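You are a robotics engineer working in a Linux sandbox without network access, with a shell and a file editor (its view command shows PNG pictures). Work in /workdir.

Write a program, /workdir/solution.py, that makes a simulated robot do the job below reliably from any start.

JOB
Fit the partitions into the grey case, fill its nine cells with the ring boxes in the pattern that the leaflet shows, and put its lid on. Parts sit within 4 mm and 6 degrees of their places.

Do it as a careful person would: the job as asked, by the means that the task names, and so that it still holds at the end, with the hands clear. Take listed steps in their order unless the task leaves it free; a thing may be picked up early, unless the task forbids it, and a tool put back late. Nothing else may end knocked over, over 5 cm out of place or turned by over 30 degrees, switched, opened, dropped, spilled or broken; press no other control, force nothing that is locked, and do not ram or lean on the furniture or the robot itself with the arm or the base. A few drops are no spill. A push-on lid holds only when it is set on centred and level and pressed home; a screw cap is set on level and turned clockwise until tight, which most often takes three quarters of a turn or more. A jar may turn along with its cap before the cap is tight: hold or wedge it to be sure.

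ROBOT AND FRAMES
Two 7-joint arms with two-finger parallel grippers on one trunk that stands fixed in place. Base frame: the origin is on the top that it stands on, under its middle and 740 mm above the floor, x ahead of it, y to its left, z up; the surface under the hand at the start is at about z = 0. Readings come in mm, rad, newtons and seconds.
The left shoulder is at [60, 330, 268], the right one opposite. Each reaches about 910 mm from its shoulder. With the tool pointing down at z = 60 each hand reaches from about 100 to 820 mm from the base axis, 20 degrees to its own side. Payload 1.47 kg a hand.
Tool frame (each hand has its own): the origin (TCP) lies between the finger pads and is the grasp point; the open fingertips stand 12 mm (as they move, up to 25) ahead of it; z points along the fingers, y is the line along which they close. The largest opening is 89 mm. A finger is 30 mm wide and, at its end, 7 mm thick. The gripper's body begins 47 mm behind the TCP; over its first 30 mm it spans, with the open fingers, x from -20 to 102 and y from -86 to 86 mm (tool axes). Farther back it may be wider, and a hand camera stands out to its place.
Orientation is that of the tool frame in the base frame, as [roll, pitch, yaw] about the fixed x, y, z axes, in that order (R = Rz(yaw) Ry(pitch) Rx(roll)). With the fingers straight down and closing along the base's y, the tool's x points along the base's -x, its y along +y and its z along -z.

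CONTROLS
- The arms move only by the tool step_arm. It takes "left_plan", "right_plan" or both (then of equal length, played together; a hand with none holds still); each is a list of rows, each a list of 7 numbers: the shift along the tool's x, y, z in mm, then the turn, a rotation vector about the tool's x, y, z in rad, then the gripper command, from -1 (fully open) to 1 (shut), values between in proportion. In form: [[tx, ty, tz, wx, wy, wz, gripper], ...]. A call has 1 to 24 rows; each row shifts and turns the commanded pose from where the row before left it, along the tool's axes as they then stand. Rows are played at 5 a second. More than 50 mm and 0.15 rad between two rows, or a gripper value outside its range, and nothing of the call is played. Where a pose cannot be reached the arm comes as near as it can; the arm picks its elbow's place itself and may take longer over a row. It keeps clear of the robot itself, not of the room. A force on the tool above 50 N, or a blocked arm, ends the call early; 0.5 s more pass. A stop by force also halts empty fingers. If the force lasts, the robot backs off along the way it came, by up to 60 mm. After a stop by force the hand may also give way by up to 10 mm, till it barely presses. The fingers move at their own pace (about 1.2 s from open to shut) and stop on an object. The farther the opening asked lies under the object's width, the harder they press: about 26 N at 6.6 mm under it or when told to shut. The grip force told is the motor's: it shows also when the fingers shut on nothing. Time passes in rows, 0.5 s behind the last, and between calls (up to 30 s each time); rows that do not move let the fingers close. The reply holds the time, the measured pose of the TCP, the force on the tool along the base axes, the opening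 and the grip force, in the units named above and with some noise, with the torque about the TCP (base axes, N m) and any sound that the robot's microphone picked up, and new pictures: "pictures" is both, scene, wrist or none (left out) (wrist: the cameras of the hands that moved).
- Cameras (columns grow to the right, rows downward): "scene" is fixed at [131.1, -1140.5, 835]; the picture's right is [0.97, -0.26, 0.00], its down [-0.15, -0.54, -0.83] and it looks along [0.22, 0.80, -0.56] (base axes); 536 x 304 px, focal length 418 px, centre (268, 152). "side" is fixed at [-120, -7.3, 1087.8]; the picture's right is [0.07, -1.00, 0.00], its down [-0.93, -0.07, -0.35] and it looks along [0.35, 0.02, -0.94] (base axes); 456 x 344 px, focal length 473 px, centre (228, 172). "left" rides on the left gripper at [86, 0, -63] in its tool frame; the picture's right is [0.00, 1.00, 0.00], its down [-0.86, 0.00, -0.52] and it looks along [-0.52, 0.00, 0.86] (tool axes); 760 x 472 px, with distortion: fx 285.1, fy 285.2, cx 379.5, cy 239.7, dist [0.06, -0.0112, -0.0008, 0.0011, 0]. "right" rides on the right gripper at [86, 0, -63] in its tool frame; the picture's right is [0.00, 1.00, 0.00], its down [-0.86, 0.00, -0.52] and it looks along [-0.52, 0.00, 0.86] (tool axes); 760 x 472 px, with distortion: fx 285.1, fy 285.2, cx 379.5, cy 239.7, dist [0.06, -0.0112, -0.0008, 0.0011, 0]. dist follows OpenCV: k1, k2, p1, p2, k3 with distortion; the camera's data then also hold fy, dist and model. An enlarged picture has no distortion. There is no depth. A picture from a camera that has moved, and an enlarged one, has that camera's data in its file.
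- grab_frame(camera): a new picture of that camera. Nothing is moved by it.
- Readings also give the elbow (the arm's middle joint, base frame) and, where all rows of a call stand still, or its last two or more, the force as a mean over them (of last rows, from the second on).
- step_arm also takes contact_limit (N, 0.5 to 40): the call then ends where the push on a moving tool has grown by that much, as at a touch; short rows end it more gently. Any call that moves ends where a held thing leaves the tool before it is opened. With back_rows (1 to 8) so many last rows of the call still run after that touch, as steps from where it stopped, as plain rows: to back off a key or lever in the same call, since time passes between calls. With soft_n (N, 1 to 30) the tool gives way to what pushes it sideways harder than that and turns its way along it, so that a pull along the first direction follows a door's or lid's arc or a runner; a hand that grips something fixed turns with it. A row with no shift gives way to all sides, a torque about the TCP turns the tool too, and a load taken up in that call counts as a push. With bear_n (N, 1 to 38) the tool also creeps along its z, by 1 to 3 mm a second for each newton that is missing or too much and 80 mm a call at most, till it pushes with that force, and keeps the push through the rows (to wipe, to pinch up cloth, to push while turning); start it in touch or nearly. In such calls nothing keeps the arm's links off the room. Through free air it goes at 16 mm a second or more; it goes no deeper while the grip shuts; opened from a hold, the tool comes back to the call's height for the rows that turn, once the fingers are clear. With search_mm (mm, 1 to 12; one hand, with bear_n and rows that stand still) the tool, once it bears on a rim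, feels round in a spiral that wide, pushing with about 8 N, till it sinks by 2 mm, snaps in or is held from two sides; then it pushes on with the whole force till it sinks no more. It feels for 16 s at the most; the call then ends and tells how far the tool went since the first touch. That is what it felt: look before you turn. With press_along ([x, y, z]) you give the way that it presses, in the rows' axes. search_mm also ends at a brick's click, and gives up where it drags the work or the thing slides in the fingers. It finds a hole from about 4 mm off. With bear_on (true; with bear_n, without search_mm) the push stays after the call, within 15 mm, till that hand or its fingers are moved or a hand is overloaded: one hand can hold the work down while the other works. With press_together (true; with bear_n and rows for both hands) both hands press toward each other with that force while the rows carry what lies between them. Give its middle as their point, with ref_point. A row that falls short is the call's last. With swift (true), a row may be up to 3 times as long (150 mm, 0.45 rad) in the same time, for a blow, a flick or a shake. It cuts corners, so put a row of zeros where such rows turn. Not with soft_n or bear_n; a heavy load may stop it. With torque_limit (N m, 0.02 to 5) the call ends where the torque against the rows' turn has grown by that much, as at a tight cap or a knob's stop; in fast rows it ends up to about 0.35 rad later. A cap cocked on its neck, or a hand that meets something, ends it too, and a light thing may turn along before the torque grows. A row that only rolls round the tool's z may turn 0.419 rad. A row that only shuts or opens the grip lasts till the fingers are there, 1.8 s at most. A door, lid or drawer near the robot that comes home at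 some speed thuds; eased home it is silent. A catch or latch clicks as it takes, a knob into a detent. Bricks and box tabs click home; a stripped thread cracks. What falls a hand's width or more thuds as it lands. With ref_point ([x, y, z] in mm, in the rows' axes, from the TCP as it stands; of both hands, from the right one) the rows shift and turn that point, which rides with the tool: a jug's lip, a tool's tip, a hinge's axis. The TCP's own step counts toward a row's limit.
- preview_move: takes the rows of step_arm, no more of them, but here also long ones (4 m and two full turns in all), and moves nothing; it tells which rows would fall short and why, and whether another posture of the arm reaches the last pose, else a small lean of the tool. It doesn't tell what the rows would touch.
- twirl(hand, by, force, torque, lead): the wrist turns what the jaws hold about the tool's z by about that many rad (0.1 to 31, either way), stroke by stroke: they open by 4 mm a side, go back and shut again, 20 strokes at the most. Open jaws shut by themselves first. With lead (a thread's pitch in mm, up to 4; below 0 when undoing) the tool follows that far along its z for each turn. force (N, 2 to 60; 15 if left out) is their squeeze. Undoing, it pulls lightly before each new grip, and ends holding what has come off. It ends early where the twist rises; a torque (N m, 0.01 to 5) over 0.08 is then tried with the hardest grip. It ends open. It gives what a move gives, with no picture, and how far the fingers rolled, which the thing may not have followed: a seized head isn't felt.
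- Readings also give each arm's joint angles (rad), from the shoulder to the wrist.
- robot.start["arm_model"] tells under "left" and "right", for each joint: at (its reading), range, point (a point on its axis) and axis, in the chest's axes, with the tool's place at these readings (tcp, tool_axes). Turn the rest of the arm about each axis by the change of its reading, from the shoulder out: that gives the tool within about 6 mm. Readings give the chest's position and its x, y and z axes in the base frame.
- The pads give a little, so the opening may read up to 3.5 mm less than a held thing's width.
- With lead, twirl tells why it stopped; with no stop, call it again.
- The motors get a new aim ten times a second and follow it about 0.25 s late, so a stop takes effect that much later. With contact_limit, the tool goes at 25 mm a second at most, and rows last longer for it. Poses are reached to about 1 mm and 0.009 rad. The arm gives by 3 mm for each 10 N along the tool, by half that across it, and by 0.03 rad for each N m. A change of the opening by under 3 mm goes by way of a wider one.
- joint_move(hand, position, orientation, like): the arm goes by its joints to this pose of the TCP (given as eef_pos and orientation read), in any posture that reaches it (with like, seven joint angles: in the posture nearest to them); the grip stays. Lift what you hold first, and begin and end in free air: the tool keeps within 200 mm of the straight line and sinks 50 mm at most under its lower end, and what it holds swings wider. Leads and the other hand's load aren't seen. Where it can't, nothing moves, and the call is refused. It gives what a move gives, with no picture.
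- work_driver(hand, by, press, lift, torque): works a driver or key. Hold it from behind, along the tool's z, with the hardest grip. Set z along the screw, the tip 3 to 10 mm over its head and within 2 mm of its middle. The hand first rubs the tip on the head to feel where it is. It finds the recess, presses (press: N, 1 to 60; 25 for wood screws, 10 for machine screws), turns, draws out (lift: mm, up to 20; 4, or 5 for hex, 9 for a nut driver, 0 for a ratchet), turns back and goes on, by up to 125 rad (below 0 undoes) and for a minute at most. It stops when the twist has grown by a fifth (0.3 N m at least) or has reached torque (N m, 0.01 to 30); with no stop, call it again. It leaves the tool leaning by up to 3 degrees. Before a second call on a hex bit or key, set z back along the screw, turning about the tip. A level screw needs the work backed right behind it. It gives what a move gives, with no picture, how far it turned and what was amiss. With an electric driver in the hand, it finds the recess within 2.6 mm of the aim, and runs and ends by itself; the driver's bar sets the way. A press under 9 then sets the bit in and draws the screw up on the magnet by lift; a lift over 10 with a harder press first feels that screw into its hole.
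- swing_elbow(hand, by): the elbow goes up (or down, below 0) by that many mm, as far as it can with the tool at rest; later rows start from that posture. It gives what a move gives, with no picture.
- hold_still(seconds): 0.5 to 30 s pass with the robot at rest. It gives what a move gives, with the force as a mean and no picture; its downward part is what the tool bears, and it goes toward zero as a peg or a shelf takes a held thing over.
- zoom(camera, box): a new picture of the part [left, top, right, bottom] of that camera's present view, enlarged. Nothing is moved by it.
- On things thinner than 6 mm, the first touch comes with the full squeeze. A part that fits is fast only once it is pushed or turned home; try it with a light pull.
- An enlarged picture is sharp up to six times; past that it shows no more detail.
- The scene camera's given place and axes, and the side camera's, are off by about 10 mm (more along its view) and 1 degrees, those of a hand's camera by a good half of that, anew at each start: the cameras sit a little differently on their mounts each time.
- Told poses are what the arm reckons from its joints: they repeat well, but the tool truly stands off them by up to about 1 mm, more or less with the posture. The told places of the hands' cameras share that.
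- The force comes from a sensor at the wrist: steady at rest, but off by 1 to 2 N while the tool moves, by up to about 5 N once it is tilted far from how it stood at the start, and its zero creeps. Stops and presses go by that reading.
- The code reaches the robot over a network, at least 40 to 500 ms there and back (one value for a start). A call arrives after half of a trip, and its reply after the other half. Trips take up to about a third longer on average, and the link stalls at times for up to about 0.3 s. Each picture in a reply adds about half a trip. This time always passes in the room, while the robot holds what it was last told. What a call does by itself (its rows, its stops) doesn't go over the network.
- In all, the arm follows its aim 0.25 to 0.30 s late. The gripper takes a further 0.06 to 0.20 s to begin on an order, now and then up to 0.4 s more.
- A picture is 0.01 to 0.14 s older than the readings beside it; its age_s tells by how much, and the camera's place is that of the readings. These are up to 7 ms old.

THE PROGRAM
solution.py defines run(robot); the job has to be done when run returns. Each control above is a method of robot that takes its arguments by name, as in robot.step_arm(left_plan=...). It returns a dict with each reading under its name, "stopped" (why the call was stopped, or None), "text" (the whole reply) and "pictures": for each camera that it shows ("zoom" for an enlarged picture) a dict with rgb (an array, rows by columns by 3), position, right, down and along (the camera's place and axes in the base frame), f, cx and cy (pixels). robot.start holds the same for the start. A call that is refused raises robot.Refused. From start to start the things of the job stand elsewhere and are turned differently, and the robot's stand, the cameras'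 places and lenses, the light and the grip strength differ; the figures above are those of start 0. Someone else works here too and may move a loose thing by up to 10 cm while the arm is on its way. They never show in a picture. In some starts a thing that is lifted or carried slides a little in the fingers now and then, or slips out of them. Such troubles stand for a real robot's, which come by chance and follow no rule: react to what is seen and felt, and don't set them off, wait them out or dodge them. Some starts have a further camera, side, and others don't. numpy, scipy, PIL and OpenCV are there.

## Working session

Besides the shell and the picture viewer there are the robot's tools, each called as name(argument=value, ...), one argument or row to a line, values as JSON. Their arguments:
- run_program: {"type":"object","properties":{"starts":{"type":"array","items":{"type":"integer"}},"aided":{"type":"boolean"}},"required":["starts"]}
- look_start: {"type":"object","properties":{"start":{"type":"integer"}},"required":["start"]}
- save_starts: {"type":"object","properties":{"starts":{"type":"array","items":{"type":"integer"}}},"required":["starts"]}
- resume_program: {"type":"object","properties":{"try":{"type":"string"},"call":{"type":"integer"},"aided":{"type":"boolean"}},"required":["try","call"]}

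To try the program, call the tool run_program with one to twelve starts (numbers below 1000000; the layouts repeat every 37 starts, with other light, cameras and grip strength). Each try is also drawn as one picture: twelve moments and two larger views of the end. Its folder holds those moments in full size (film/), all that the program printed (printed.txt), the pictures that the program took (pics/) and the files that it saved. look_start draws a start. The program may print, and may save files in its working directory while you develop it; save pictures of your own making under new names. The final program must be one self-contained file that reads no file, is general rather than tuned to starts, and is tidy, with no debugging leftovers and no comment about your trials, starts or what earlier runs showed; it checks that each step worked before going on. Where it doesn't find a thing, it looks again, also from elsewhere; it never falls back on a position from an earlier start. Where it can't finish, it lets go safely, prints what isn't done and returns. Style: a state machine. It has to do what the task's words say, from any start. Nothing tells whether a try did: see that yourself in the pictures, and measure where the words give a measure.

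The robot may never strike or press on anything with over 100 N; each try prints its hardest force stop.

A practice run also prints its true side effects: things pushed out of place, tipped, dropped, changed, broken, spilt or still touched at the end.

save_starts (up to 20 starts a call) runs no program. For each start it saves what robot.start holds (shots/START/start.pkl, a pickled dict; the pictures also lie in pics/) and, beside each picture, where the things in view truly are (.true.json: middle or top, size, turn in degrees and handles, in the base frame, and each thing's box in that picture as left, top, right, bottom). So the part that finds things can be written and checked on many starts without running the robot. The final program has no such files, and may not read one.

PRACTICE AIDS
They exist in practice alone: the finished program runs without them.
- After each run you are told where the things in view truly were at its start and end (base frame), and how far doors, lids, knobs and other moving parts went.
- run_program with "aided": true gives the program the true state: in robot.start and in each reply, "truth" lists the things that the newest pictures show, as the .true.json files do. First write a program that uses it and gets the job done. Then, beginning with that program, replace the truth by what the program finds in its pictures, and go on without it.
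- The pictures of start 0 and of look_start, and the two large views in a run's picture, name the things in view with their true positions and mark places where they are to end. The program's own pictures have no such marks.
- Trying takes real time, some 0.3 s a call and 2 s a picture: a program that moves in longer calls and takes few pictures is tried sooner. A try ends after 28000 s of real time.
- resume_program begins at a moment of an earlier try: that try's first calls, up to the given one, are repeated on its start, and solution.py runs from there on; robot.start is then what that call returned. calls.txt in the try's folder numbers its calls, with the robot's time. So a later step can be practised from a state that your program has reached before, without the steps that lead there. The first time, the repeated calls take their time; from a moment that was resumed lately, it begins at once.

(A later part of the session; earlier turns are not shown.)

```bash
cd /workdir; cat src/e_parts.py src/f_plan.py; cat t_plan.py; cat tmp/p1.txt tmp/p2.txt | tail -60
```

```text
# ---------------------------------------------------------------- the parts and their places

# The case's frame lies on the table under its middle; x points away from the robot, y along the long side.
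CASE_HALF = np.array([85.5, 103.5])
CASE_RIM, CASE_WALL, CASE_FLOOR = 26.0, 3.0, 3.0
SLOT_X, SLOT_Y = 28.0, 34.0
HOLDER_HALF, HOLDER_TOP = np.array([96.5, 114.5]), 12.0
RACK_BED, RACK_TOP = 6.0, 14.0
# A part's frame lies at its middle, with x along its length and z up. The lid is measured without its bow.
HALF = {"long": np.array([99.5, 1.5, 11.0]), "short": np.array([81.5, 1.5, 11.0]),
        "box": np.array([27.0, 20.0, 20.0]), "lid": np.array([107.0, 89.0, 14.0])}
BOW_HALF, KNOT_WIDTH = np.array([34.0, 12.0, 10.0]), 22.0
LID_SEAT = 31.0
LEAFLET_HALF_WIDTH, LEAFLET_LENGTH, LEAFLET_LEAN = 210.0, 325.0, math.radians(35)
# The leaflet's view from above: the far row first, each row from left to right.
PATTERN = (("blue", "green", "red"), ("cream", "yellow", "cream"), ("red", "green", "blue"))


class Part:
    def __init__(self, kind, place, colour=None):
        self.kind, self.pose, self.colour = kind, place, colour
        self.half = HALF[kind]
        self.failures = 0

    def __str__(self):
        return {"box": f"{self.colour} ring box", "lid": "lid"}.get(self.kind, f"{self.kind} partition")

    @property
    def blocks(self):
        blocks = [(self.pose, self.half)]
        if self.kind == "lid":
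            blocks.append((self.pose @ pose(UP * (self.half[2] + BOW_HALF[2])), BOW_HALF))
        return blocks


class Seat:
    """Where one part belongs, in the case's frame."""

    def __init__(self, step, kind, x, y, z, yaw, colour=None):
        self.step, self.kind, self.colour, self.local = step, kind, colour, flat_pose(x, y, z, yaw)
        self.part = None

    def __str__(self):
        return f"{Part(self.kind, None, self.colour)} at ({self.local[0, 3]:.0f}, {self.local[1, 3]:.0f}) in the case"

    def takes(self, part):
        return (part.kind, part.colour) == (self.kind, self.colour)


def seats_in_order():
    """The leaflet's steps: long partitions, short partitions, the three rows, the lid."""
    across, level = math.pi / 2, CASE_FLOOR + HALF["long"][2]
    seats = [Seat(0, "long", x, 0, level, across) for x in (SLOT_X, -SLOT_X)]
    seats += [Seat(1, "short", 0, y, level, 0) for y in (SLOT_Y, -SLOT_Y)]
    for row, colours in enumerate(PATTERN):
        seats += [Seat(2 + row, "box", 2 * SLOT_X * (1 - row), 2 * SLOT_Y * (1 - column), CASE_FLOOR + HALF["box"][2],
                       across, colour) for column, colour in enumerate(colours)]
    return seats + [Seat(5, "lid", 0, 0, LID_SEAT, across)]


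class Grasp:
    """A way to hold a part: the TCP's pose in the part's frame, and the openings round it."""

    def __init__(self, local, width, play, cost):
        self.local, self.width, self.opening, self.cost = local, width, width + 2 * play, cost


def pinch(yaw, lean, along, lowest, width):
    """The TCP's pose with the fingertips' lower corner at the height lowest and their middle near along."""
    turn = tool_down(yaw, lean)
    tip = turn[:, 0] * along * (1, 1, 0) + UP * (lowest + 15 * abs(math.sin(lean)))
    return pose(tip - turn[:, 2] * (tip_reach(width) - 6) + UP * 6 * math.cos(lean), turn)


def grasps_for(part):
    """Upright grasps first; the tool leans only about the line along which the fingers close."""
    found = []
    leans = [math.radians(degrees) for degrees in (0, -14, 14, -26, 26, -36, 36)]
    for yaw, lean in itertools.product((0, math.pi), leans):
        if part.kind == "box":
            for turn, width, cost in ((0, 2 * part.half[1], 0), (math.pi / 2, 2 * part.half[0], 1.0)):
                for play in (8, 4):
                    found.append(Grasp(pinch(yaw + turn, lean, 0, 5.5, width), width, play,
                                       cost + 5 * abs(lean) + (1.5 if play < 8 else 0)))
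        elif part.kind == "lid":
            found.append(Grasp(pinch(yaw, lean, 0, part.half[2] + 2.5, KNOT_WIDTH), KNOT_WIDTH, 9, 8 * abs(lean)))
        else:
            for along in (12, 0, 30, -12, -30, 55, -55) if part.kind == "long" else (0,):
                found.append(Grasp(pinch(yaw, lean, along, -3, 3), 3, 5.5,
                                   6 * abs(lean) + (abs(along - 12) / 15 if part.kind == "long" else 0)))
    return found


class Table:
    """What is known of the things on the table."""

    def __init__(self):
        self.case = None
        self.rack = None
        self.leaflets = []
        self.left_wall, self.far_wall = None, None
        self.parts = []
        self.seats = seats_in_order()

    def walls(self):
        """Tall things, as blocks."""
        blocks = [(pose((0, self.left_wall + 500, 0)), np.array([3000, 500, 3000])),
                  (pose((self.far_wall + 500, 0, 0)), np.array([500, 3000, 3000]))]
        return blocks

    def stands(self):
        slab = np.array([75, LEAFLET_HALF_WIDTH, LEAFLET_LENGTH / 2])
        return [(foot @ pose(matrix=rot((0, LEAFLET_LEAN, 0))) @ pose(slab * (1, 0, 1)), slab) for foot in self.leaflets]

    def things(self, without=None, case=True):
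        """Low things, as blocks."""
        blocks = [(pose(-UP * 100), np.array([3000, 3000, 100]))] + self.stands()
        if self.case is not None and case:
            blocks += [(self.case, np.r_[CASE_HALF, CASE_RIM]), (self.case, np.r_[HOLDER_HALF, HOLDER_TOP])]
        return blocks + [block for part in self.parts if part is not without for block in part.blocks]

    def seat_of(self, part):
        return next((seat for seat in self.seats if seat.part is part), None)


# ---------------------------------------------------------------- planning a transfer

HOVER = 75.0


def space_for(arm, other, table, tool=None, without=None, other_joints=None):
    other_joints = other.joints if other_joints is None else other_joints
    balls = np.vstack([part[0] for part in all_balls(other.chain, other_joints, other.balls)])
    return Space(arm.chain, arm.balls if tool is None else tool, table.walls(), table.things(without), balls)


def shaft(space, low, height, near=None):
    """Postures at that height over a pose from which the tool can go straight down to it, as (cost, joints)."""
    found = []
    for cost, joints in space.best_postures(low, near):
        way = [joints]
        for share in (0.33, 0.67, 1.0):
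            if way[-1] is not None:
                way.append(space.chain.follow(way[-1], raised(low, height * share)))
        if way[-1] is not None and space.slack(np.array(way), with_things=False).min() > 0:
            found.append((cost, way[-1]))
    return found


def finger_gap(tool_pose, openings, blocks):
    """Least gap between the tool and the blocks on its way straight down to a pose."""
    return min(block_gap(np.array([moved_balls(raised(tool_pose, height), tool_balls(opening))
                                   for height in (0, 10, 20, 35, 60)]), blocks).min() for opening in openings)


class Transfer:
    """One arm takes one part, with one grasp, to one pose."""

    def __init__(self, cost, arm, part, grasp, goal, over_part, over_goal):
        self.cost, self.arm, self.part, self.grasp, self.goal = cost, arm, part, grasp, goal
        self.over_part, self.over_goal = over_part, over_goal
        self.seat = None


def transfers(arms, table, part, goals, enough=1.5):
    """Ways to bring the part to one of the poses, the best first. The idle arm is taken to be parked."""
    found = []
    around = table.things(without=part)
    around_goal = table.things(without=part, case=part.kind == "box")
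    for grasp in sorted(grasps_for(part), key=lambda grasp: grasp.cost):
        if found and grasp.cost > min(option.cost for option in found) + enough:
            break
        pick = part.pose @ grasp.local
        gap = finger_gap(pick, (grasp.opening, grasp.width), around)
        if gap < 0.8:
            continue
        for arm, other in itertools.permutations(arms):
            space = space_for(arm, other, table, tool_balls(grasp.opening), part, other.parking)
            starts = shaft(space, pick, HOVER)
            for goal in goals if starts else ():
                drop = goal @ grasp.local
                if finger_gap(drop, (grasp.width + 6,), around_goal) < 0.8:
                    continue
                tight = max(0.0, 20 - finger_gap(drop, (grasp.width + 6,), table.stands())) / 10
                tight += max(0.0, 20 - finger_gap(pick, (grasp.opening,), table.stands())) / 10
                for start_cost, start in starts:
                    for end_cost, end in shaft(space, drop, HOVER * 0.7, start)[:1]:
                        cost = grasp.cost + start_cost + end_cost + tight + max(0.0, 4 - gap) / 3
                        found.append(Transfer(cost, arm, part, grasp, goal, start, end))
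    return sorted(found, key=lambda option: option.cost)


def both_ways(goal):
    return [goal, goal @ flat_pose(0, 0, 0, math.pi)]

from tools import *
import time,sys
for f in ('a_geom','b_kin','c_room','d_arm','e_parts','f_plan'): exec(open(f'src/{f}.py').read())
np.set_printoptions(precision=2,suppress=True,linewidth=200)
class R: pass
def table_from(T):
    t=Table()
    if not any(x['name']=='trade case' for x in T):
        T=T+[dict(name='trade case',centre=[315,390,13],yaw=-90),dict(name='case leaflet',centre=[574,470,133],yaw=-90)]
    for x in T:
        n=x['name']; c=x['centre']; a=math.radians(x['yaw'])
        if n=='trade case': t.case=flat_pose(c[0],c[1],0,a+math.pi/2)
        elif n=='case leaflet': t.leaflets.append(flat_pose(c[0],c[1],0,a+math.pi/2)@pose((-96,0,0)))
        elif 'partition' in n: t.parts.append(Part(n.split()[0],flat_pose(*c,a)))
        elif 'ring box' in n: t.parts.append(Part('box',flat_pose(*c,a),n.split()[0]))
        elif 'lid' in n: t.parts.append(Part('lid',flat_pose(c[0],c[1],14,a)))
    t.left_wall=t.case[1,3]+595; t.far_wall=t.case[0,3]+375
    t.leaflets.append(t.case@pose((175,-715,0)))
    return t
if __name__=='__main__':
  for i in map(int,sys.argv[1:]):
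    s,T=load(i); r=R(); r.start=s; rd=dict(s); arms=[Arm(r,h,rd) for h in ('left','right')]
    t=table_from(T); t0=time.time(); out=[]
    for seat in t.seats:
        opts=[o for p in t.parts if seat.takes(p) and not t.seat_of(p) for o in transfers(arms,t,p,both_ways(t.case@seat.local))[:1]]
        if not opts: out.append('NONE:'+str(seat)+str([p.pose[:2,3] for p in t.parts if seat.takes(p) and not t.seat_of(p)])); continue
        o=min(opts,key=lambda o:o.cost); 
        lean=math.degrees(math.acos(-o.grasp.local[2,2]))
        out.append(f"{o.arm.name[0]}{o.cost:.1f}"+(f"/lean{lean:.0f}" if lean>1 else '')+('/54' if o.grasp.width>50 else '')+(f'@{o.part.pose[:2,3]}' if o.cost>4 else ''))
        o.part.pose=o.goal; seat.part=o.part
    print(i,' '.join(out),f'{time.time()-t0:.0f}s',flush=True)
0 l1.3 l1.3 l1.5 l1.5 r1.0 l0.8 r0.9 l1.0 l0.9 l1.2 l1.5 r1.8 l1.1 r0.8 140s
1 l1.6 l1.6 r1.6 l1.7 l0.9 r1.4 r1.1 r1.0 l1.1 l1.3 l0.9 r1.7 l1.1 r0.9 129s
2 l2.5 l2.6 r1.6 r2.1 l0.9 l1.1 r1.0 l1.3 r1.3 l1.9 l0.9 r1.3 l1.1 r1.3 159s
3 l1.3 l1.6 l1.5 l1.4 l1.1 r1.2 r1.2 r1.0 l1.5 r1.2 l1.4 l1.7 r1.8 r1.0 148s
4 l1.6 l1.6 r1.6 l1.8 l1.1 r1.1 r1.0 r0.9 l0.9 l1.2 l1.3 l1.0 r3.9/54 r0.9 135s
5 l2.5 l2.6 r1.6 r2.1 l1.1 r0.9 r1.1 l0.7 r1.3 r1.9 r1.2 r1.1 l1.6 r1.1 146s
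6 l1.1 r1.4 r1.6 l1.2 r1.8 l1.1 r1.2 l1.2 l0.9 l4.1@[133. 464.] l3.0/lean14 r1.1 l2.2 r1.0 123s
7 l1.1 r1.4 r1.6 l1.2 l1.0 l1.3 l1.0 r1.3 l3.4/lean14/54 l1.2 r2.3 r1.6 l4.1@[109. 462.] r0.9 109s
8 l1.2 l1.2 l1.3 l1.3 r0.9 l1.0 l1.3 r1.2 l1.4 l3.8 l1.3 r1.1 l1.2 r0.9 115s
19 l1.6 l1.6 r1.6 l1.8 r1.0 r1.0 r1.6 r0.8 l1.1 l3.9/lean14 l1.7 l1.4 l1.1 r1.3 144s
20 l2.1 l3.1 l1.8 l2.2 l1.4 l1.2 l1.7 l1.3 l1.4 l1.7 l4.0/lean26 l3.3 l4.5/lean26@[111. 466.] l1.5 141s
21 l1.3 l1.6 l1.5 l1.4 r0.8 r1.2 r1.2 l1.1 l0.9 l1.3 r1.7 l2.8/lean14 r1.5 r1.0 163s
22 l1.6 l1.6 r1.6 l1.8 l0.8 l0.9 r1.4 r0.8 l1.6 r1.3 l2.7 r2.2 l1.4 r1.1 132s
23 l1.1 l1.2 l1.3 l1.3 l1.0 l1.0 r1.1 l1.0 r0.9 r1.4 l3.8 r1.2 l1.5 r0.8 143s
24 l1.6 l2.5 l1.7 l1.7 l0.9 l1.3 r0.9 l1.1 l1.0 r1.7 l1.1 r3.4/54 l2.8/lean14 r0.9 151s
25 l1.6 l1.6 r1.6 l1.8 r1.0 l0.9 l1.3 r1.0 l1.4 l1.2 r1.9 l1.6 l1.0 r0.9 117s
26 l1.6 l1.6 r1.6 l1.8 l1.0 r0.9 r0.8 l1.0 r1.0 r1.8 l0.9 r1.5 l1.2 r0.9 110s
27 l1.6 l1.6 r1.6 l1.8 l1.2 r1.0 r1.0 l1.0 l1.0 r2.3 l1.5 l1.0 l1.3 r0.9 128s
```

```bash
cd /workdir; ls runs runs/*/pics | head -150; cat tools.py t_meas.py e5.py mont.py; cat shots/0/pics/*scene.true.json | head -60
```

```text
runs:
002_start1
004_start0
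005_start0
006_start2
007_start0
008_start0

runs/002_start1/pics:
000_left.json
000_left.png
000_right.json
000_right.png
000_scene.json
000_scene.png
000_side.json
000_side.png

runs/004_start0/pics:
000_left.json
000_left.png
000_right.json
000_right.png
000_scene.json
000_scene.png
000_side.json
000_side.png
004_right.json
004_right.png
005_zoom.json
005_zoom.png
006_zoom.json
006_zoom.png
008_zoom.json
008_zoom.png
009_zoom.json
009_zoom.png
010_zoom.json
010_zoom.png
011_zoom.json
011_zoom.png
013_right.json
013_right.png
015_right.json
015_right.png
019_right.json
019_right.png
022_right.json
022_right.png
024_right.json
024_right.png
026_right.json
026_right.png

runs/005_start0/pics:
000_left.json
000_left.png
000_right.json
000_right.png
000_scene.json
000_scene.png
000_side.json
000_side.png
016_right.json
016_right.png
023_right.json
023_right.png
031_right.json
031_right.png
038_right.json
038_right.png
046_right.json
046_right.png
053_right.json
053_right.png
063_right.json
063_right.png
067_right.json
067_right.png
072_right.json
072_right.png
076_right.json
076_right.png
079_right.json
079_right.png
080_zoom.json
080_zoom.png
081_zoom.json
081_zoom.png
085_right.json
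085_right.png
086_zoom.json
086_zoom.png
087_zoom.json
087_zoom.png
092_right.json
092_right.png
093_zoom.json
093_zoom.png
094_zoom.json
094_zoom.png

runs/006_start2/pics:
000_left.json
000_left.png
000_right.json
000_right.png
000_scene.json
000_scene.png
000_side.json
000_side.png

runs/007_start0/pics:
000_left.json
000_left.png
000_right.json
000_right.png
000_scene.json
000_scene.png
000_side.json
000_side.png
010_right.json
010_right.png
011_zoom.json
011_zoom.png
014_right.json
014_right.png
015_zoom.json
015_zoom.png
019_right.json
019_right.png
020_zoom.json
020_zoom.png
021_zoom.json
021_zoom.png
030_right.json
030_right.png
031_zoom.json
031_zoom.png
034_right.json
034_right.png
035_zoom.json
035_zoom.png
036_zoom.json
036_zoom.png
045_right.json
045_right.png
046_zoom.json
046_zoom.png
050_right.json
import pickle, json, glob, numpy as np, cv2
def load(i):
    s=pickle.load(open(f'/workdir/shots/{i}/start.pkl','rb'))
    th={}
    T=[]
    for f in glob.glob(f'/workdir/shots/{i}/pics/*.true.json'):
        for t in json.load(open(f))['things']:
            k=(t['name'],tuple(t['centre']))
            if k not in th:
                th[k]=t; T.append(t)
    return s,T
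def save(name,rgb):
    cv2.imwrite('/workdir/tmp/'+name, cv2.cvtColor(np.ascontiguousarray(rgb),cv2.COLOR_RGB2BGR))
def proj(cam,P):
    P=np.asarray(P,float); d=P-np.asarray(cam['position'])
    z=d@np.asarray(cam['along']); z=np.where(z<1,np.nan,z)
    x=d@np.asarray(cam['right'])/z; y=d@np.asarray(cam['down'])/z
    if 'dist' in cam:
        k1,k2,p1,p2,k3=cam['dist']; r2=x*x+y*y; r2=np.where(r2>3.2,np.nan,r2); k=1+k1*r2+k2*r2**2+k3*r2**3
        x,y=x*k+2*p1*x*y+p2*(r2+2*x*x), y*k+p1*(r2+2*y*y)+2*p2*x*y
    return np.stack([cam['f']*x+cam['cx'],cam.get('fy',cam['f'])*y+cam['cy']],-1)
def warp(cam,O,U,V,w,h):
    u,v=np.meshgrid(np.arange(w),np.arange(h))
    P=np.asarray(O)+u[...,None]*np.asarray(U)+v[...,None]*np.asarray(V)
    q=np.nan_to_num(proj(cam,P),nan=-10).astype(np.float32)
    return cv2.remap(cam['rgb'],q[...,0],q[...,1],cv2.INTER_CUBIC)
def pic(path):
    c=json.load(open(path+'.json')); c['rgb']=cv2.cvtColor(cv2.imread(path+'.png'),cv2.COLOR_BGR2RGB)
    for k in ('position','right','down','along'): c[k]=np.array(c[k])
    return c
from tools import *
exec(open('src/a_geom.py').read())
np.set_printoptions(precision=3,suppress=True,linewidth=200)
def corr(c,six):
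    T=pose(c['position'],np.array([c['right'],c['down'],c['along']]).T)
    U,_,Vt=np.linalg.svd(T[:3,:3]);T[:3,:3]=U@Vt
    T=T@nudge(six); d=dict(c); d['position']=T[:3,3]; d['right'],d['down'],d['along']=T[:3,:3].T
    return d
def samp(im,q): 
    q=np.nan_to_num(q,nan=-10).astype(np.float32)
    return cv2.remap(im,q[...,0],q[...,1],cv2.INTER_LINEAR,borderValue=np.nan)
if __name__=='__main__':
    V=[pic('runs/005_start0/pics/'+n) for n in ('063_right','067_right','072_right','076_right','079_right','085_right','092_right')]
    x=np.array([0,0,0,0,0,0,365,-10,0,85.5,103.5,26.])
    for rng in (9,6,3,2,2):
        obs=[]
        for c in V:
            cc=corr(c,x[:6]); L=cv2.GaussianBlur(c['rgb'].astype(np.float32).min(2),(0,0),0.7)
            T=flat_pose(x[6],x[7],0,x[8]); Rr=rectangle(1,1,1)
            for k in range(4):
                a,b=Rr[k],Rr[(k+1)%4]; out=(a+b)/2*[1,1,0]
                if (apply(inverse(T),cc['position'])@out)>abs(x[9:12]@out)-2: continue
                U=line_points(a,b,0.05)[2:-2]; P=apply(T,U*x[9:12])
                q=proj(cc,P); t=proj(cc,P+apply(T,(b-a)*0.1)-T[:3,3])-q; n=np.stack([t[:,1],-t[:,0]],1); n/=np.linalg.norm(n,axis=1)[:,None]
                n*=np.sign(((proj(cc,P+T[:3,:3]@out)-q)*n).sum(1))[:,None]
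                s=np.arange(-rng-1,rng+1.01,0.5); pr=samp(L,q[:,None]+n[:,None]*s[None,:,None])
                g=pr[:,:-2]-pr[:,2:]; ok=np.isfinite(g).all(1)&(pr.min(1)>25); g=np.nan_to_num(g); i=g[:,1:-1].argmax(1)+1; r=np.arange(len(i))
                d=0.5*(g[r,i-1]-g[r,i+1])/(g[r,i-1]-2*g[r,i]+g[r,i+1]-1e-9)
                ok&=g[r,i]>5
                e=q+n*(s[i+1]+0.5*d)[:,None]
                obs.append((c,U[ok],e[ok],n[ok]))
        def res(z):
            y=x.copy(); y[:len(z)]=z
            T=flat_pose(y[6],y[7],0,y[8])
            return np.concatenate([((proj(corr(c,y[:6]),apply(T,U*y[9:12]))-e)*n).sum(1) for c,U,e,n in obs])
        o=least_squares(res,x[:9] if rng>2 else x,loss='soft_l1',f_scale=0.5,x_scale='jac'); x[:len(o.x)]=o.x
        print(x,np.median(np.abs(o.fun)),len(o.fun))
    k=0
    for c,U,e,n in obs: print(np.round([np.median(o.fun[k:k+len(U)]),np.std(o.fun[k:k+len(U)])],2),end=' '); k+=len(U)
    np.save('tmp/cal0.npy',x)
def run(robot):
    np.set_printoptions(precision=3,suppress=True,linewidth=200)
    rd=dict(robot.start); A=Arm(robot,'right',rd); B=Arm(robot,'left',rd)
    def st(tag,a=A): 
        p=a.pose; print(tag,p[:3,3],'err',p[:3,3]-a.aim[:3,3],rotvec(p[:3,:3]@a.aim[:3,:3].T),'q',a.joints,'F',a.reading('contact_force'),'T',a.reading('wrist_torque'),'w',a.width,a.reading('grip_force'),rd['stopped'],rd['t'], rd['text'][rd['text'].find('chest axes'):].split('\n')[1:])
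    def travel(a,T):
        o=B if a is A else A
        sp=Space(a.chain,a.balls,[],[],np.vstack([b[0] for b in all_balls(o.chain,o.joints,o.balls)]))
        q=T if T.ndim==1 else sp.best_postures(T,a.joints)[0][1]
        for w in sp.route(a.joints,q):
            for l in a.legs(a.joints,w):
                if np.abs(l-a.joints).max()>0.02: a.joint_move(l); print('  like',l); st('jm',a)
    travel(B,B.parking)
    R=tool_down(-math.pi/2)
    travel(A,pose([337,-10,100],R))
    for k in range(10):
        A.glide(shifted(A.aim,[0,0.2,0])); st('dy')
    for k in range(6):
        A.glide(shifted(A.aim,[0,0,-1])); st('dz')
    A.note(robot.hold_still(seconds=2)); st('hold')
    for k in range(3):
        A.glide(A.aim); st('zero')
    A.grip(16); st('grip')
    travel(A,pose([263.5,-265+12,100],R))
    A.glide(pose([263.5,-265+12,41],R),contact_limit=5); st('down')
    robot.grab_frame(camera='right')
    A.grip(0); st('close')
    robot.grab_frame(camera='right')
    A.glide(pose([263.5,-265+12,80],R)); st('up')
    robot.grab_frame(camera='right')
    travel(A,pose([393.5,-9.6+12,75],R))
    A.glide(pose([393.5,-9.6+12,65],R)); st('hover')
    robot.grab_frame(camera='right')
    for z in range(63,35,-3):
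        ok=A.glide(pose([393.5,-9.6+12,z],R),step=1,contact_limit=4); st('ins')
        if not ok: break
    robot.grab_frame(camera='right')
    A.grip(16); st('open')
    A.glide(raised(A.aim,60)); 
    r=robot.grab_frame(camera='right'); print([t for t in r['truth'] if 'part' in t['name']])
import sys,cv2,numpy as np
# mont.py out cols scale files...
out,cols,sc=sys.argv[1],int(sys.argv[2]),float(sys.argv[3])
w,h=int(760*sc),int(472*sc)
ims=[]
for f in sys.argv[4:]:
    im=cv2.resize(cv2.imread(f),(w,h),interpolation=cv2.INTER_AREA)
    cv2.putText(im,f.split('/')[-1][:-4],(3,14),0,0.45,(0,255,255)); ims.append(im)
while len(ims)%cols: ims.append(ims[0]*0)
cv2.imwrite('/workdir/tmp/'+out,np.vstack([np.hstack(ims[i:i+cols]) for i in range(0,len(ims),cols)]))
{"time_s": 0.0, "things": [{"name": "long partition", "centre": [229.0, -265.0, 17.0], "size": [199.0, 3.0, 22.0], "yaw": -90.0, "tilt": 0, "foot_top_z": [6.0, 28.0], "box": [210, 195, 224, 249]}, {"name": "short partition", "centre": [297.0, -265.0, 17.0], "size": [163.0, 3.0, 22.0], "yaw": -90.0, "tilt": 0, "foot_top_z": [6.0, 28.0], "box": [234, 195, 248, 239]}, {"name": "long partition", "centre": [263.0, -265.0, 17.0], "size": [199.0, 3.0, 22.0], "yaw": -90.0, "tilt": 0, "foot_top_z": [6.0, 28.0], "box": [222, 193, 237, 247]}, {"name": "short partition", "centre": [331.0, -265.0, 17.0], "size": [163.0, 3.0, 22.0], "yaw": -90.0, "tilt": 0, "foot_top_z": [6.0, 28.0], "box": [245, 193, 260, 237]}, {"name": "red ring box", "centre": [192.0, 100.0, 20.0], "size": [54.0, 40.0, 40.0], "yaw": 158.0, "tilt": 0, "foot_top_z": [0.0, 40.0], "box": [179, 142, 197, 158]}, {"name": "green ring box", "centre": [206.0, 307.0, 20.0], "size": [54.0, 40.0, 40.0], "yaw": 88.0, "tilt": 0, "foot_top_z": [0.0, 40.0], "box": [180, 113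, 192, 129]}, {"name": "blue ring box", "centre": [192.0, 10.0, 20.0], "size": [54.0, 40.0, 40.0], "yaw": 109.0, "tilt": 0, "foot_top_z": [0.0, 40.0], "box": [182, 155, 200, 173]}, {"name": "cream ring box", "centre": [381.0, 315.0, 20.0], "size": [54.0, 40.0, 40.0], "yaw": -24.0, "tilt": 0, "foot_top_z": [0.0, 40.0], "box": [222, 108, 238, 122]}, {"name": "yellow ring box", "centre": [405.0, 183.0, 20.0], "size": [54.0, 40.0, 40.0], "yaw": -91.0, "tilt": 0, "foot_top_z": [0.0, 40.0], "box": [236, 122, 250, 139]}, {"name": "cream ring box", "centre": [503.0, 338.0, 20.0], "size": [54.0, 40.0, 40.0], "yaw": -121.0, "tilt": 0, "foot_top_z": [0.0, 40.0], "box": [252, 101, 265, 116]}, {"name": "blue ring box", "centre": [161.0, 209.0, 20.0], "size": [54.0, 40.0, 40.0], "yaw": -24.0, "tilt": 0, "foot_top_z": [0.0, 40.0], "box": [167, 128, 185, 144]}, {"name": "green ring box", "centre": [187.0, -70.0, 20.0], "size": [54.0, 40.0, 40.0], "yaw": -120.0, "tilt": 0, "foot_top_z": [0.0, 40.0], "box": [183, 169, 202, 191]}, {"name": "red ring box", "centre": [335.0, 399.0, 20.0], "size": [54.0, 40.0, 40.0], "yaw": -38.0, "tilt": 0, "foot_top_z": [0.0, 40.0], "box": [207, 99, 223, 114]}, {"name": "window lid", "centre": [498.0, -299.0, 24.0], "size": [214.0, 178.0, 48.0], "yaw": 5.0, "tilt": 0, "foot_top_z": [0.0, 48.0], "box": [266, 183, 361, 247]}, {"name": "trade case", "centre": [365.0, -10.0, 13.0], "size": [207.0, 171.0, 26.0], "yaw": -90.0, "tilt": 0, "foot_top_z": [0.0, 26.0], "box": [214, 140, 277, 186]}, {"name": "case leaflet", "centre": [578.0, 47.0, 133.0], "size": [420.0, 193.0, 265.0], "yaw": -89.0, "tilt": 0, "foot_top_z": [0.0, 265.0], "box": [257, 56, 349, 188]}]}
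```

View /workdir/start0/pics/000_scene.png

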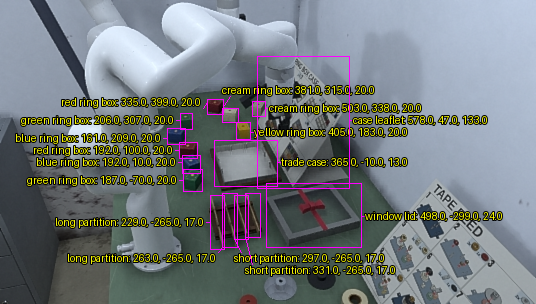

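View /workdir/start0/pics/000_right.png

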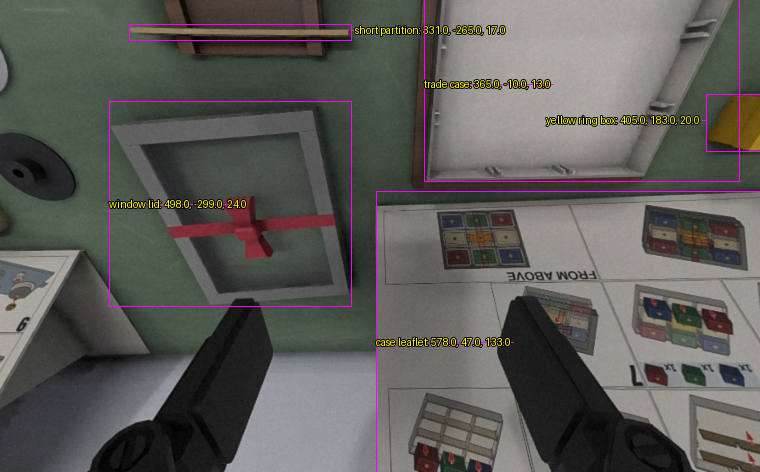

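View /workdir/start0/pics/000_left.png

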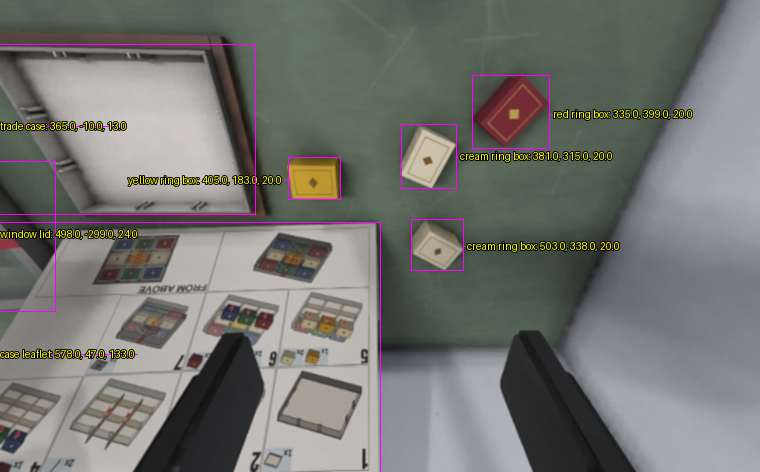

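```bash
cd /workdir; ls runs/008_start0/pics runs/007_start0/pics; python3 mont.py m1.png 2 1 $(ls runs/008_start0/pics/*_right.png | tail -6); python3 mont.py m2.png 2 1 $(ls runs/007_start0/pics/*_right.png | tail -6); cat runs/008_start0/printed.txt | cut -c1-330 | tail -32
```

```text
runs/007_start0/pics:
000_left.json
000_left.png
000_right.json
000_right.png
000_scene.json
000_scene.png
000_side.json
000_side.png
010_right.json
010_right.png
011_zoom.json
011_zoom.png
014_right.json
014_right.png
015_zoom.json
015_zoom.png
019_right.json
019_right.png
020_zoom.json
020_zoom.png
021_zoom.json
021_zoom.png
030_right.json
030_right.png
031_zoom.json
031_zoom.png
034_right.json
034_right.png
035_zoom.json
035_zoom.png
036_zoom.json
036_zoom.png
045_right.json
045_right.png
046_zoom.json
046_zoom.png
050_right.json
050_right.png
051_zoom.json
051_zoom.png
054_right.json
054_right.png
055_zoom.json
055_zoom.png

runs/008_start0/pics:
000_left.json
000_left.png
000_right.json
000_right.png
000_scene.json
000_scene.png
000_side.json
000_side.png
033_right.json
033_right.png
035_right.json
035_right.png
038_right.json
038_right.png
043_right.json
043_right.png
056_right.json
056_right.png
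060_right.json
060_right.png
dz [337.5  -8.1  98. ] err [ 0.5 -0.1  0. ] [-0.002  0.004  0.001] q [ 1.297  0.068 -0.438  2.381  0.047  0.705 -0.749] F [-0.7  0.  -0.2] T [ 0.   -0.11  0.02] w 88.8 0.0 None 18.3 []
dz [337.8  -8.   97.2] err [0.8 0.  0.2] [-0.002  0.004  0.001] q [ 1.297  0.07  -0.438  2.381  0.049  0.702 -0.75 ] F [ 0.1  0.1 -0.5] T [-0.01  0.01  0.01] w 88.8 0.1 None 19.2 []
dz [337.7  -7.9  96.1] err [0.7 0.1 0.1] [-0.002  0.004  0.001] q [ 1.297  0.072 -0.436  2.382  0.051  0.698 -0.752] F [ 0.   0.2 -0.3] T [-0.03  0.    0.  ] w 88.8 0.0 None 20.1 []
dz [337.4  -8.   94.9] err [ 0.4  0.  -0.1] [-0.002  0.004  0.001] q [ 1.295  0.075 -0.436  2.384  0.052  0.695 -0.752] F [ 0.2  0.1 -0.4] T [-0.01  0.02  0.01] w 88.8 0.1 None 21.1 []
dz [337.4  -8.2  93.9] err [ 0.4 -0.2 -0.1] [-0.002  0.004  0.001] q [ 1.295  0.077 -0.436  2.384  0.054  0.693 -0.754] F [-0.1 -0.1 -0.6] T [ 0.02 -0.03  0.01] w 88.8 0.1 None 22.0 []
hold [337.4  -8.3  94. ] err [ 0.4 -0.3  0. ] [-0.002  0.004  0.001] q [ 1.295  0.077 -0.436  2.384  0.054  0.693 -0.754] F [-0.1 -0.5 -0.2] T [ 0.07 -0.03  0.01] w 88.8 0.0 None 24.7 []
zero [337.4  -8.3  94. ] err [ 0.4 -0.3  0. ] [-0.002  0.004  0.001] q [ 1.295  0.077 -0.436  2.384  0.054  0.693 -0.754] F [-0.1 -0.3 -0.1] T [ 0.05 -0.03  0.  ] w 88.8 0.1 None 25.6 []
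zero [337.4  -8.3  94. ] err [ 0.4 -0.3  0. ] [-0.002  0.004  0.001] q [ 1.295  0.077 -0.436  2.384  0.054  0.693 -0.754] F [-0.3 -0.2 -0.2] T [ 0.04 -0.06  0.01] w 88.8 0.0 None 26.5 []
zero [337.4  -8.3  94. ] err [ 0.4 -0.3  0. ] [-0.002  0.004  0.001] q [ 1.295  0.077 -0.436  2.384  0.054  0.693 -0.754] F [ 0.2  0.  -0.3] T [0.   0.01 0.  ] w 88.8 0.1 None 27.4 []
grip [337.4  -8.3  93.9] err [ 0.4 -0.3 -0.1] [-0.002  0.004  0.001] q [ 1.295  0.077 -0.436  2.384  0.054  0.691 -0.754] F [ 0.4  0.1 -0.4] T [-0.02  0.04  0.  ] w 15.9 0.0 None 29.4 []
  like [ 0.63  -0.802 -0.352  3.055 -0.326  0.884 -0.979]
jm [ 263.8 -253.5   99.9] err [ 0.3 -0.5 -0.1] [ 0.006  0.001 -0.004] q [ 0.621 -0.803 -0.349  3.056 -0.318  0.88  -0.988] F [ 0.   0.3 -0.4] T [-0.04  0.    0.01] w 15.9 0.0 None 31.3 []
down [ 263.4 -253.2   40.6] err [-0.1 -0.2 -0.4] [ 0.002  0.004 -0.002] q [ 0.614 -0.501 -0.396  3.117 -0.372  0.525 -0.979] F [ 0.1  0.4 -0.1] T [-0.05  0.02  0.  ] w 15.9 0.1 None 34.4 []
close [ 263.4 -253.2   40.7] err [-0.1 -0.2 -0.3] [ 0.002  0.002 -0.002] q [ 0.613 -0.501 -0.394  3.117 -0.372  0.524 -0.979] F [ 0.1 -0.3 -0.3] T [0.05 0.02 0.01] w 2.7 22.9 None 36.2 []
up [ 262.5 -253.2   80.3] err [-1.  -0.2  0.3] [ 0.002  0.002 -0.002] q [ 0.613 -0.724 -0.36   3.086 -0.333  0.777 -0.986] F [ 0.1 -0.1 -0.9] T [0.03 0.01 0.  ] w 2.7 22.7 None 37.7 []
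  like [ 0.754  0.238  0.029  2.228 -0.011  0.676 -0.779]
jm [393.5   1.6  74.7] err [ 0.  -0.8 -0.3] [-0.002  0.004  0.002] q [ 0.803  0.237 -0.021  2.227  0.009  0.679 -0.798] F [-0.2  0.3 -0.6] T [-0.04 -0.03  0.01] w 2.7 23.1 None 40.8 []
  like [ 0.754  0.238  0.029  2.228 -0.011  0.676 -0.779]
jm [393.7   2.5  74.6] err [ 0.2  0.1 -0.4] [-0.002  0.004  0.002] q [ 0.803  0.241 -0.021  2.224  0.009  0.681 -0.796] F [ 0.   0.1 -0.5] T [-0.01 -0.01  0.01] w 2.7 22.5 None 42.5 []
hover [393.7   2.7  64.7] err [ 0.2  0.3 -0.3] [-0.002  0.004  0.002] q [ 0.803  0.262 -0.019  2.229  0.009  0.654 -0.796] F [ 0.2  0.1 -0.3] T [-0.01  0.02  0.  ] w 2.7 22.8 None 43.4 []
ins [393.8   2.3  62.4] err [ 0.3 -0.1 -0.6] [-0.002  0.004  0.002] q [ 0.801  0.269 -0.017  2.229  0.01   0.649 -0.796] F [-0.1 -0.3 -0.8] T [ 0.05 -0.03  0.01] w 2.7 23.4 None 44.8 []
ins [393.9   2.4  60.3] err [ 0.4 -0.   0.3] [-0.002  0.004  0.002] q [ 0.801  0.272 -0.017  2.231  0.01   0.642 -0.796] F [ 0.  -0.1 -0.2] T [ 0.01 -0.01  0.  ] w 2.7 23.8 None 46.2 []
ins [393.6   2.2  57.2] err [ 0.1 -0.2  0.2] [-0.002  0.004  0.002] q [ 0.801  0.279 -0.017  2.232  0.01   0.634 -0.796] F [ 0.   0.5 -0.5] T [-0.08  0.    0.01] w 2.7 22.9 None 47.5 []
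ins [394.    2.6  54. ] err [0.5 0.2 0. ] [-0.002  0.004  0.002] q [ 0.799  0.288 -0.017  2.232  0.01   0.625 -0.796] F [ 0.   0.3 -0.4] T [-0.05  0.01  0.01] w 2.7 22.7 None 48.8 []
ins [394.1   2.6  51.5] err [0.6 0.2 0.5] [-0.002  0.004  0.002] q [ 0.799  0.293 -0.016  2.232  0.01   0.62  -0.796] F [ 0.4 -0.1 -0.4] T [0.01 0.06 0.  ] w 2.7 22.9 None 50.1 []
ins [394.    2.4  48. ] err [ 0.5 -0.   0. ] [-0.002  0.004  0.002] q [ 0.799  0.302 -0.016  2.234  0.01   0.611 -0.796] F [ 0.1 -0.1 -0.3] T [0.03 0.01 0.  ] w 2.7 23.0 None 51.5 []
ins [393.2   2.5  44.3] err [-0.3  0.1 -0.7] [-0.002  0.004  0.002] q [ 0.799  0.309 -0.014  2.236  0.01   0.6   -0.796] F [ 0.3 -0.2 -0.8] T [0.02 0.03 0.01] w 2.7 22.4 None 52.8 []
ins [393.7   2.9  42.2] err [0.2 0.5 0.2] [-0.002  0.004  0.002] q [ 0.799  0.314 -0.014  2.236  0.01   0.595 -0.796] F [ 0.   0.  -0.3] T [-0.02  0.    0.  ] w 2.7 22.9 None 54.1 []
ins [393.4   3.   38.5] err [-0.1  0.6 -0.5] [-0.002  0.004  0.002] q [ 0.798  0.323 -0.014  2.236  0.01   0.586 -0.796] F [-0.1  0.3 -0.4] T [-0.04 -0.02  0.01] w 2.7 23.1 None 55.5 []
ins [393.6   2.7  38.2] err [0. 0. 0.] [0. 0. 0.] q [ 0.796  0.325 -0.012  2.238  0.012  0.581 -0.798] F [ 0.1 -0.2  1. ] T [0.09 0.03 0.01] w 2.7 22.7 stopped in row 3 (right hand): the force on the tool changed by as much as was asked; the commanded pose now lies on the row's line, as far along as the tool got 57.3 ["stopped i
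open [393.6   2.7  38.2] err [0. 0. 0.] [0. 0. 0.] q [ 0.796  0.325 -0.012  2.238  0.01   0.581 -0.798] F [ 0.   0.  -0.1] T [-0.01  0.    0.01] w 15.9 0.1 None 58.7 []
[{'name': 'long partition', 'centre': [229.0, -265.0, 17.0], 'size': [199.0, 3.0, 22.0], 'yaw': -90.0, 'tilt': 0, 'foot_top_z': [6.0, 28.0]}, {'name': 'short partition', 'centre': [297.0, -265.0, 17.0], 'size': [163.0, 3.0, 22.0], 'yaw': -90.0, 'tilt': 0, 'foot_top_z': [6.0, 28.0]}, {'name': 'long partition', 'centre': [394.0, -
```

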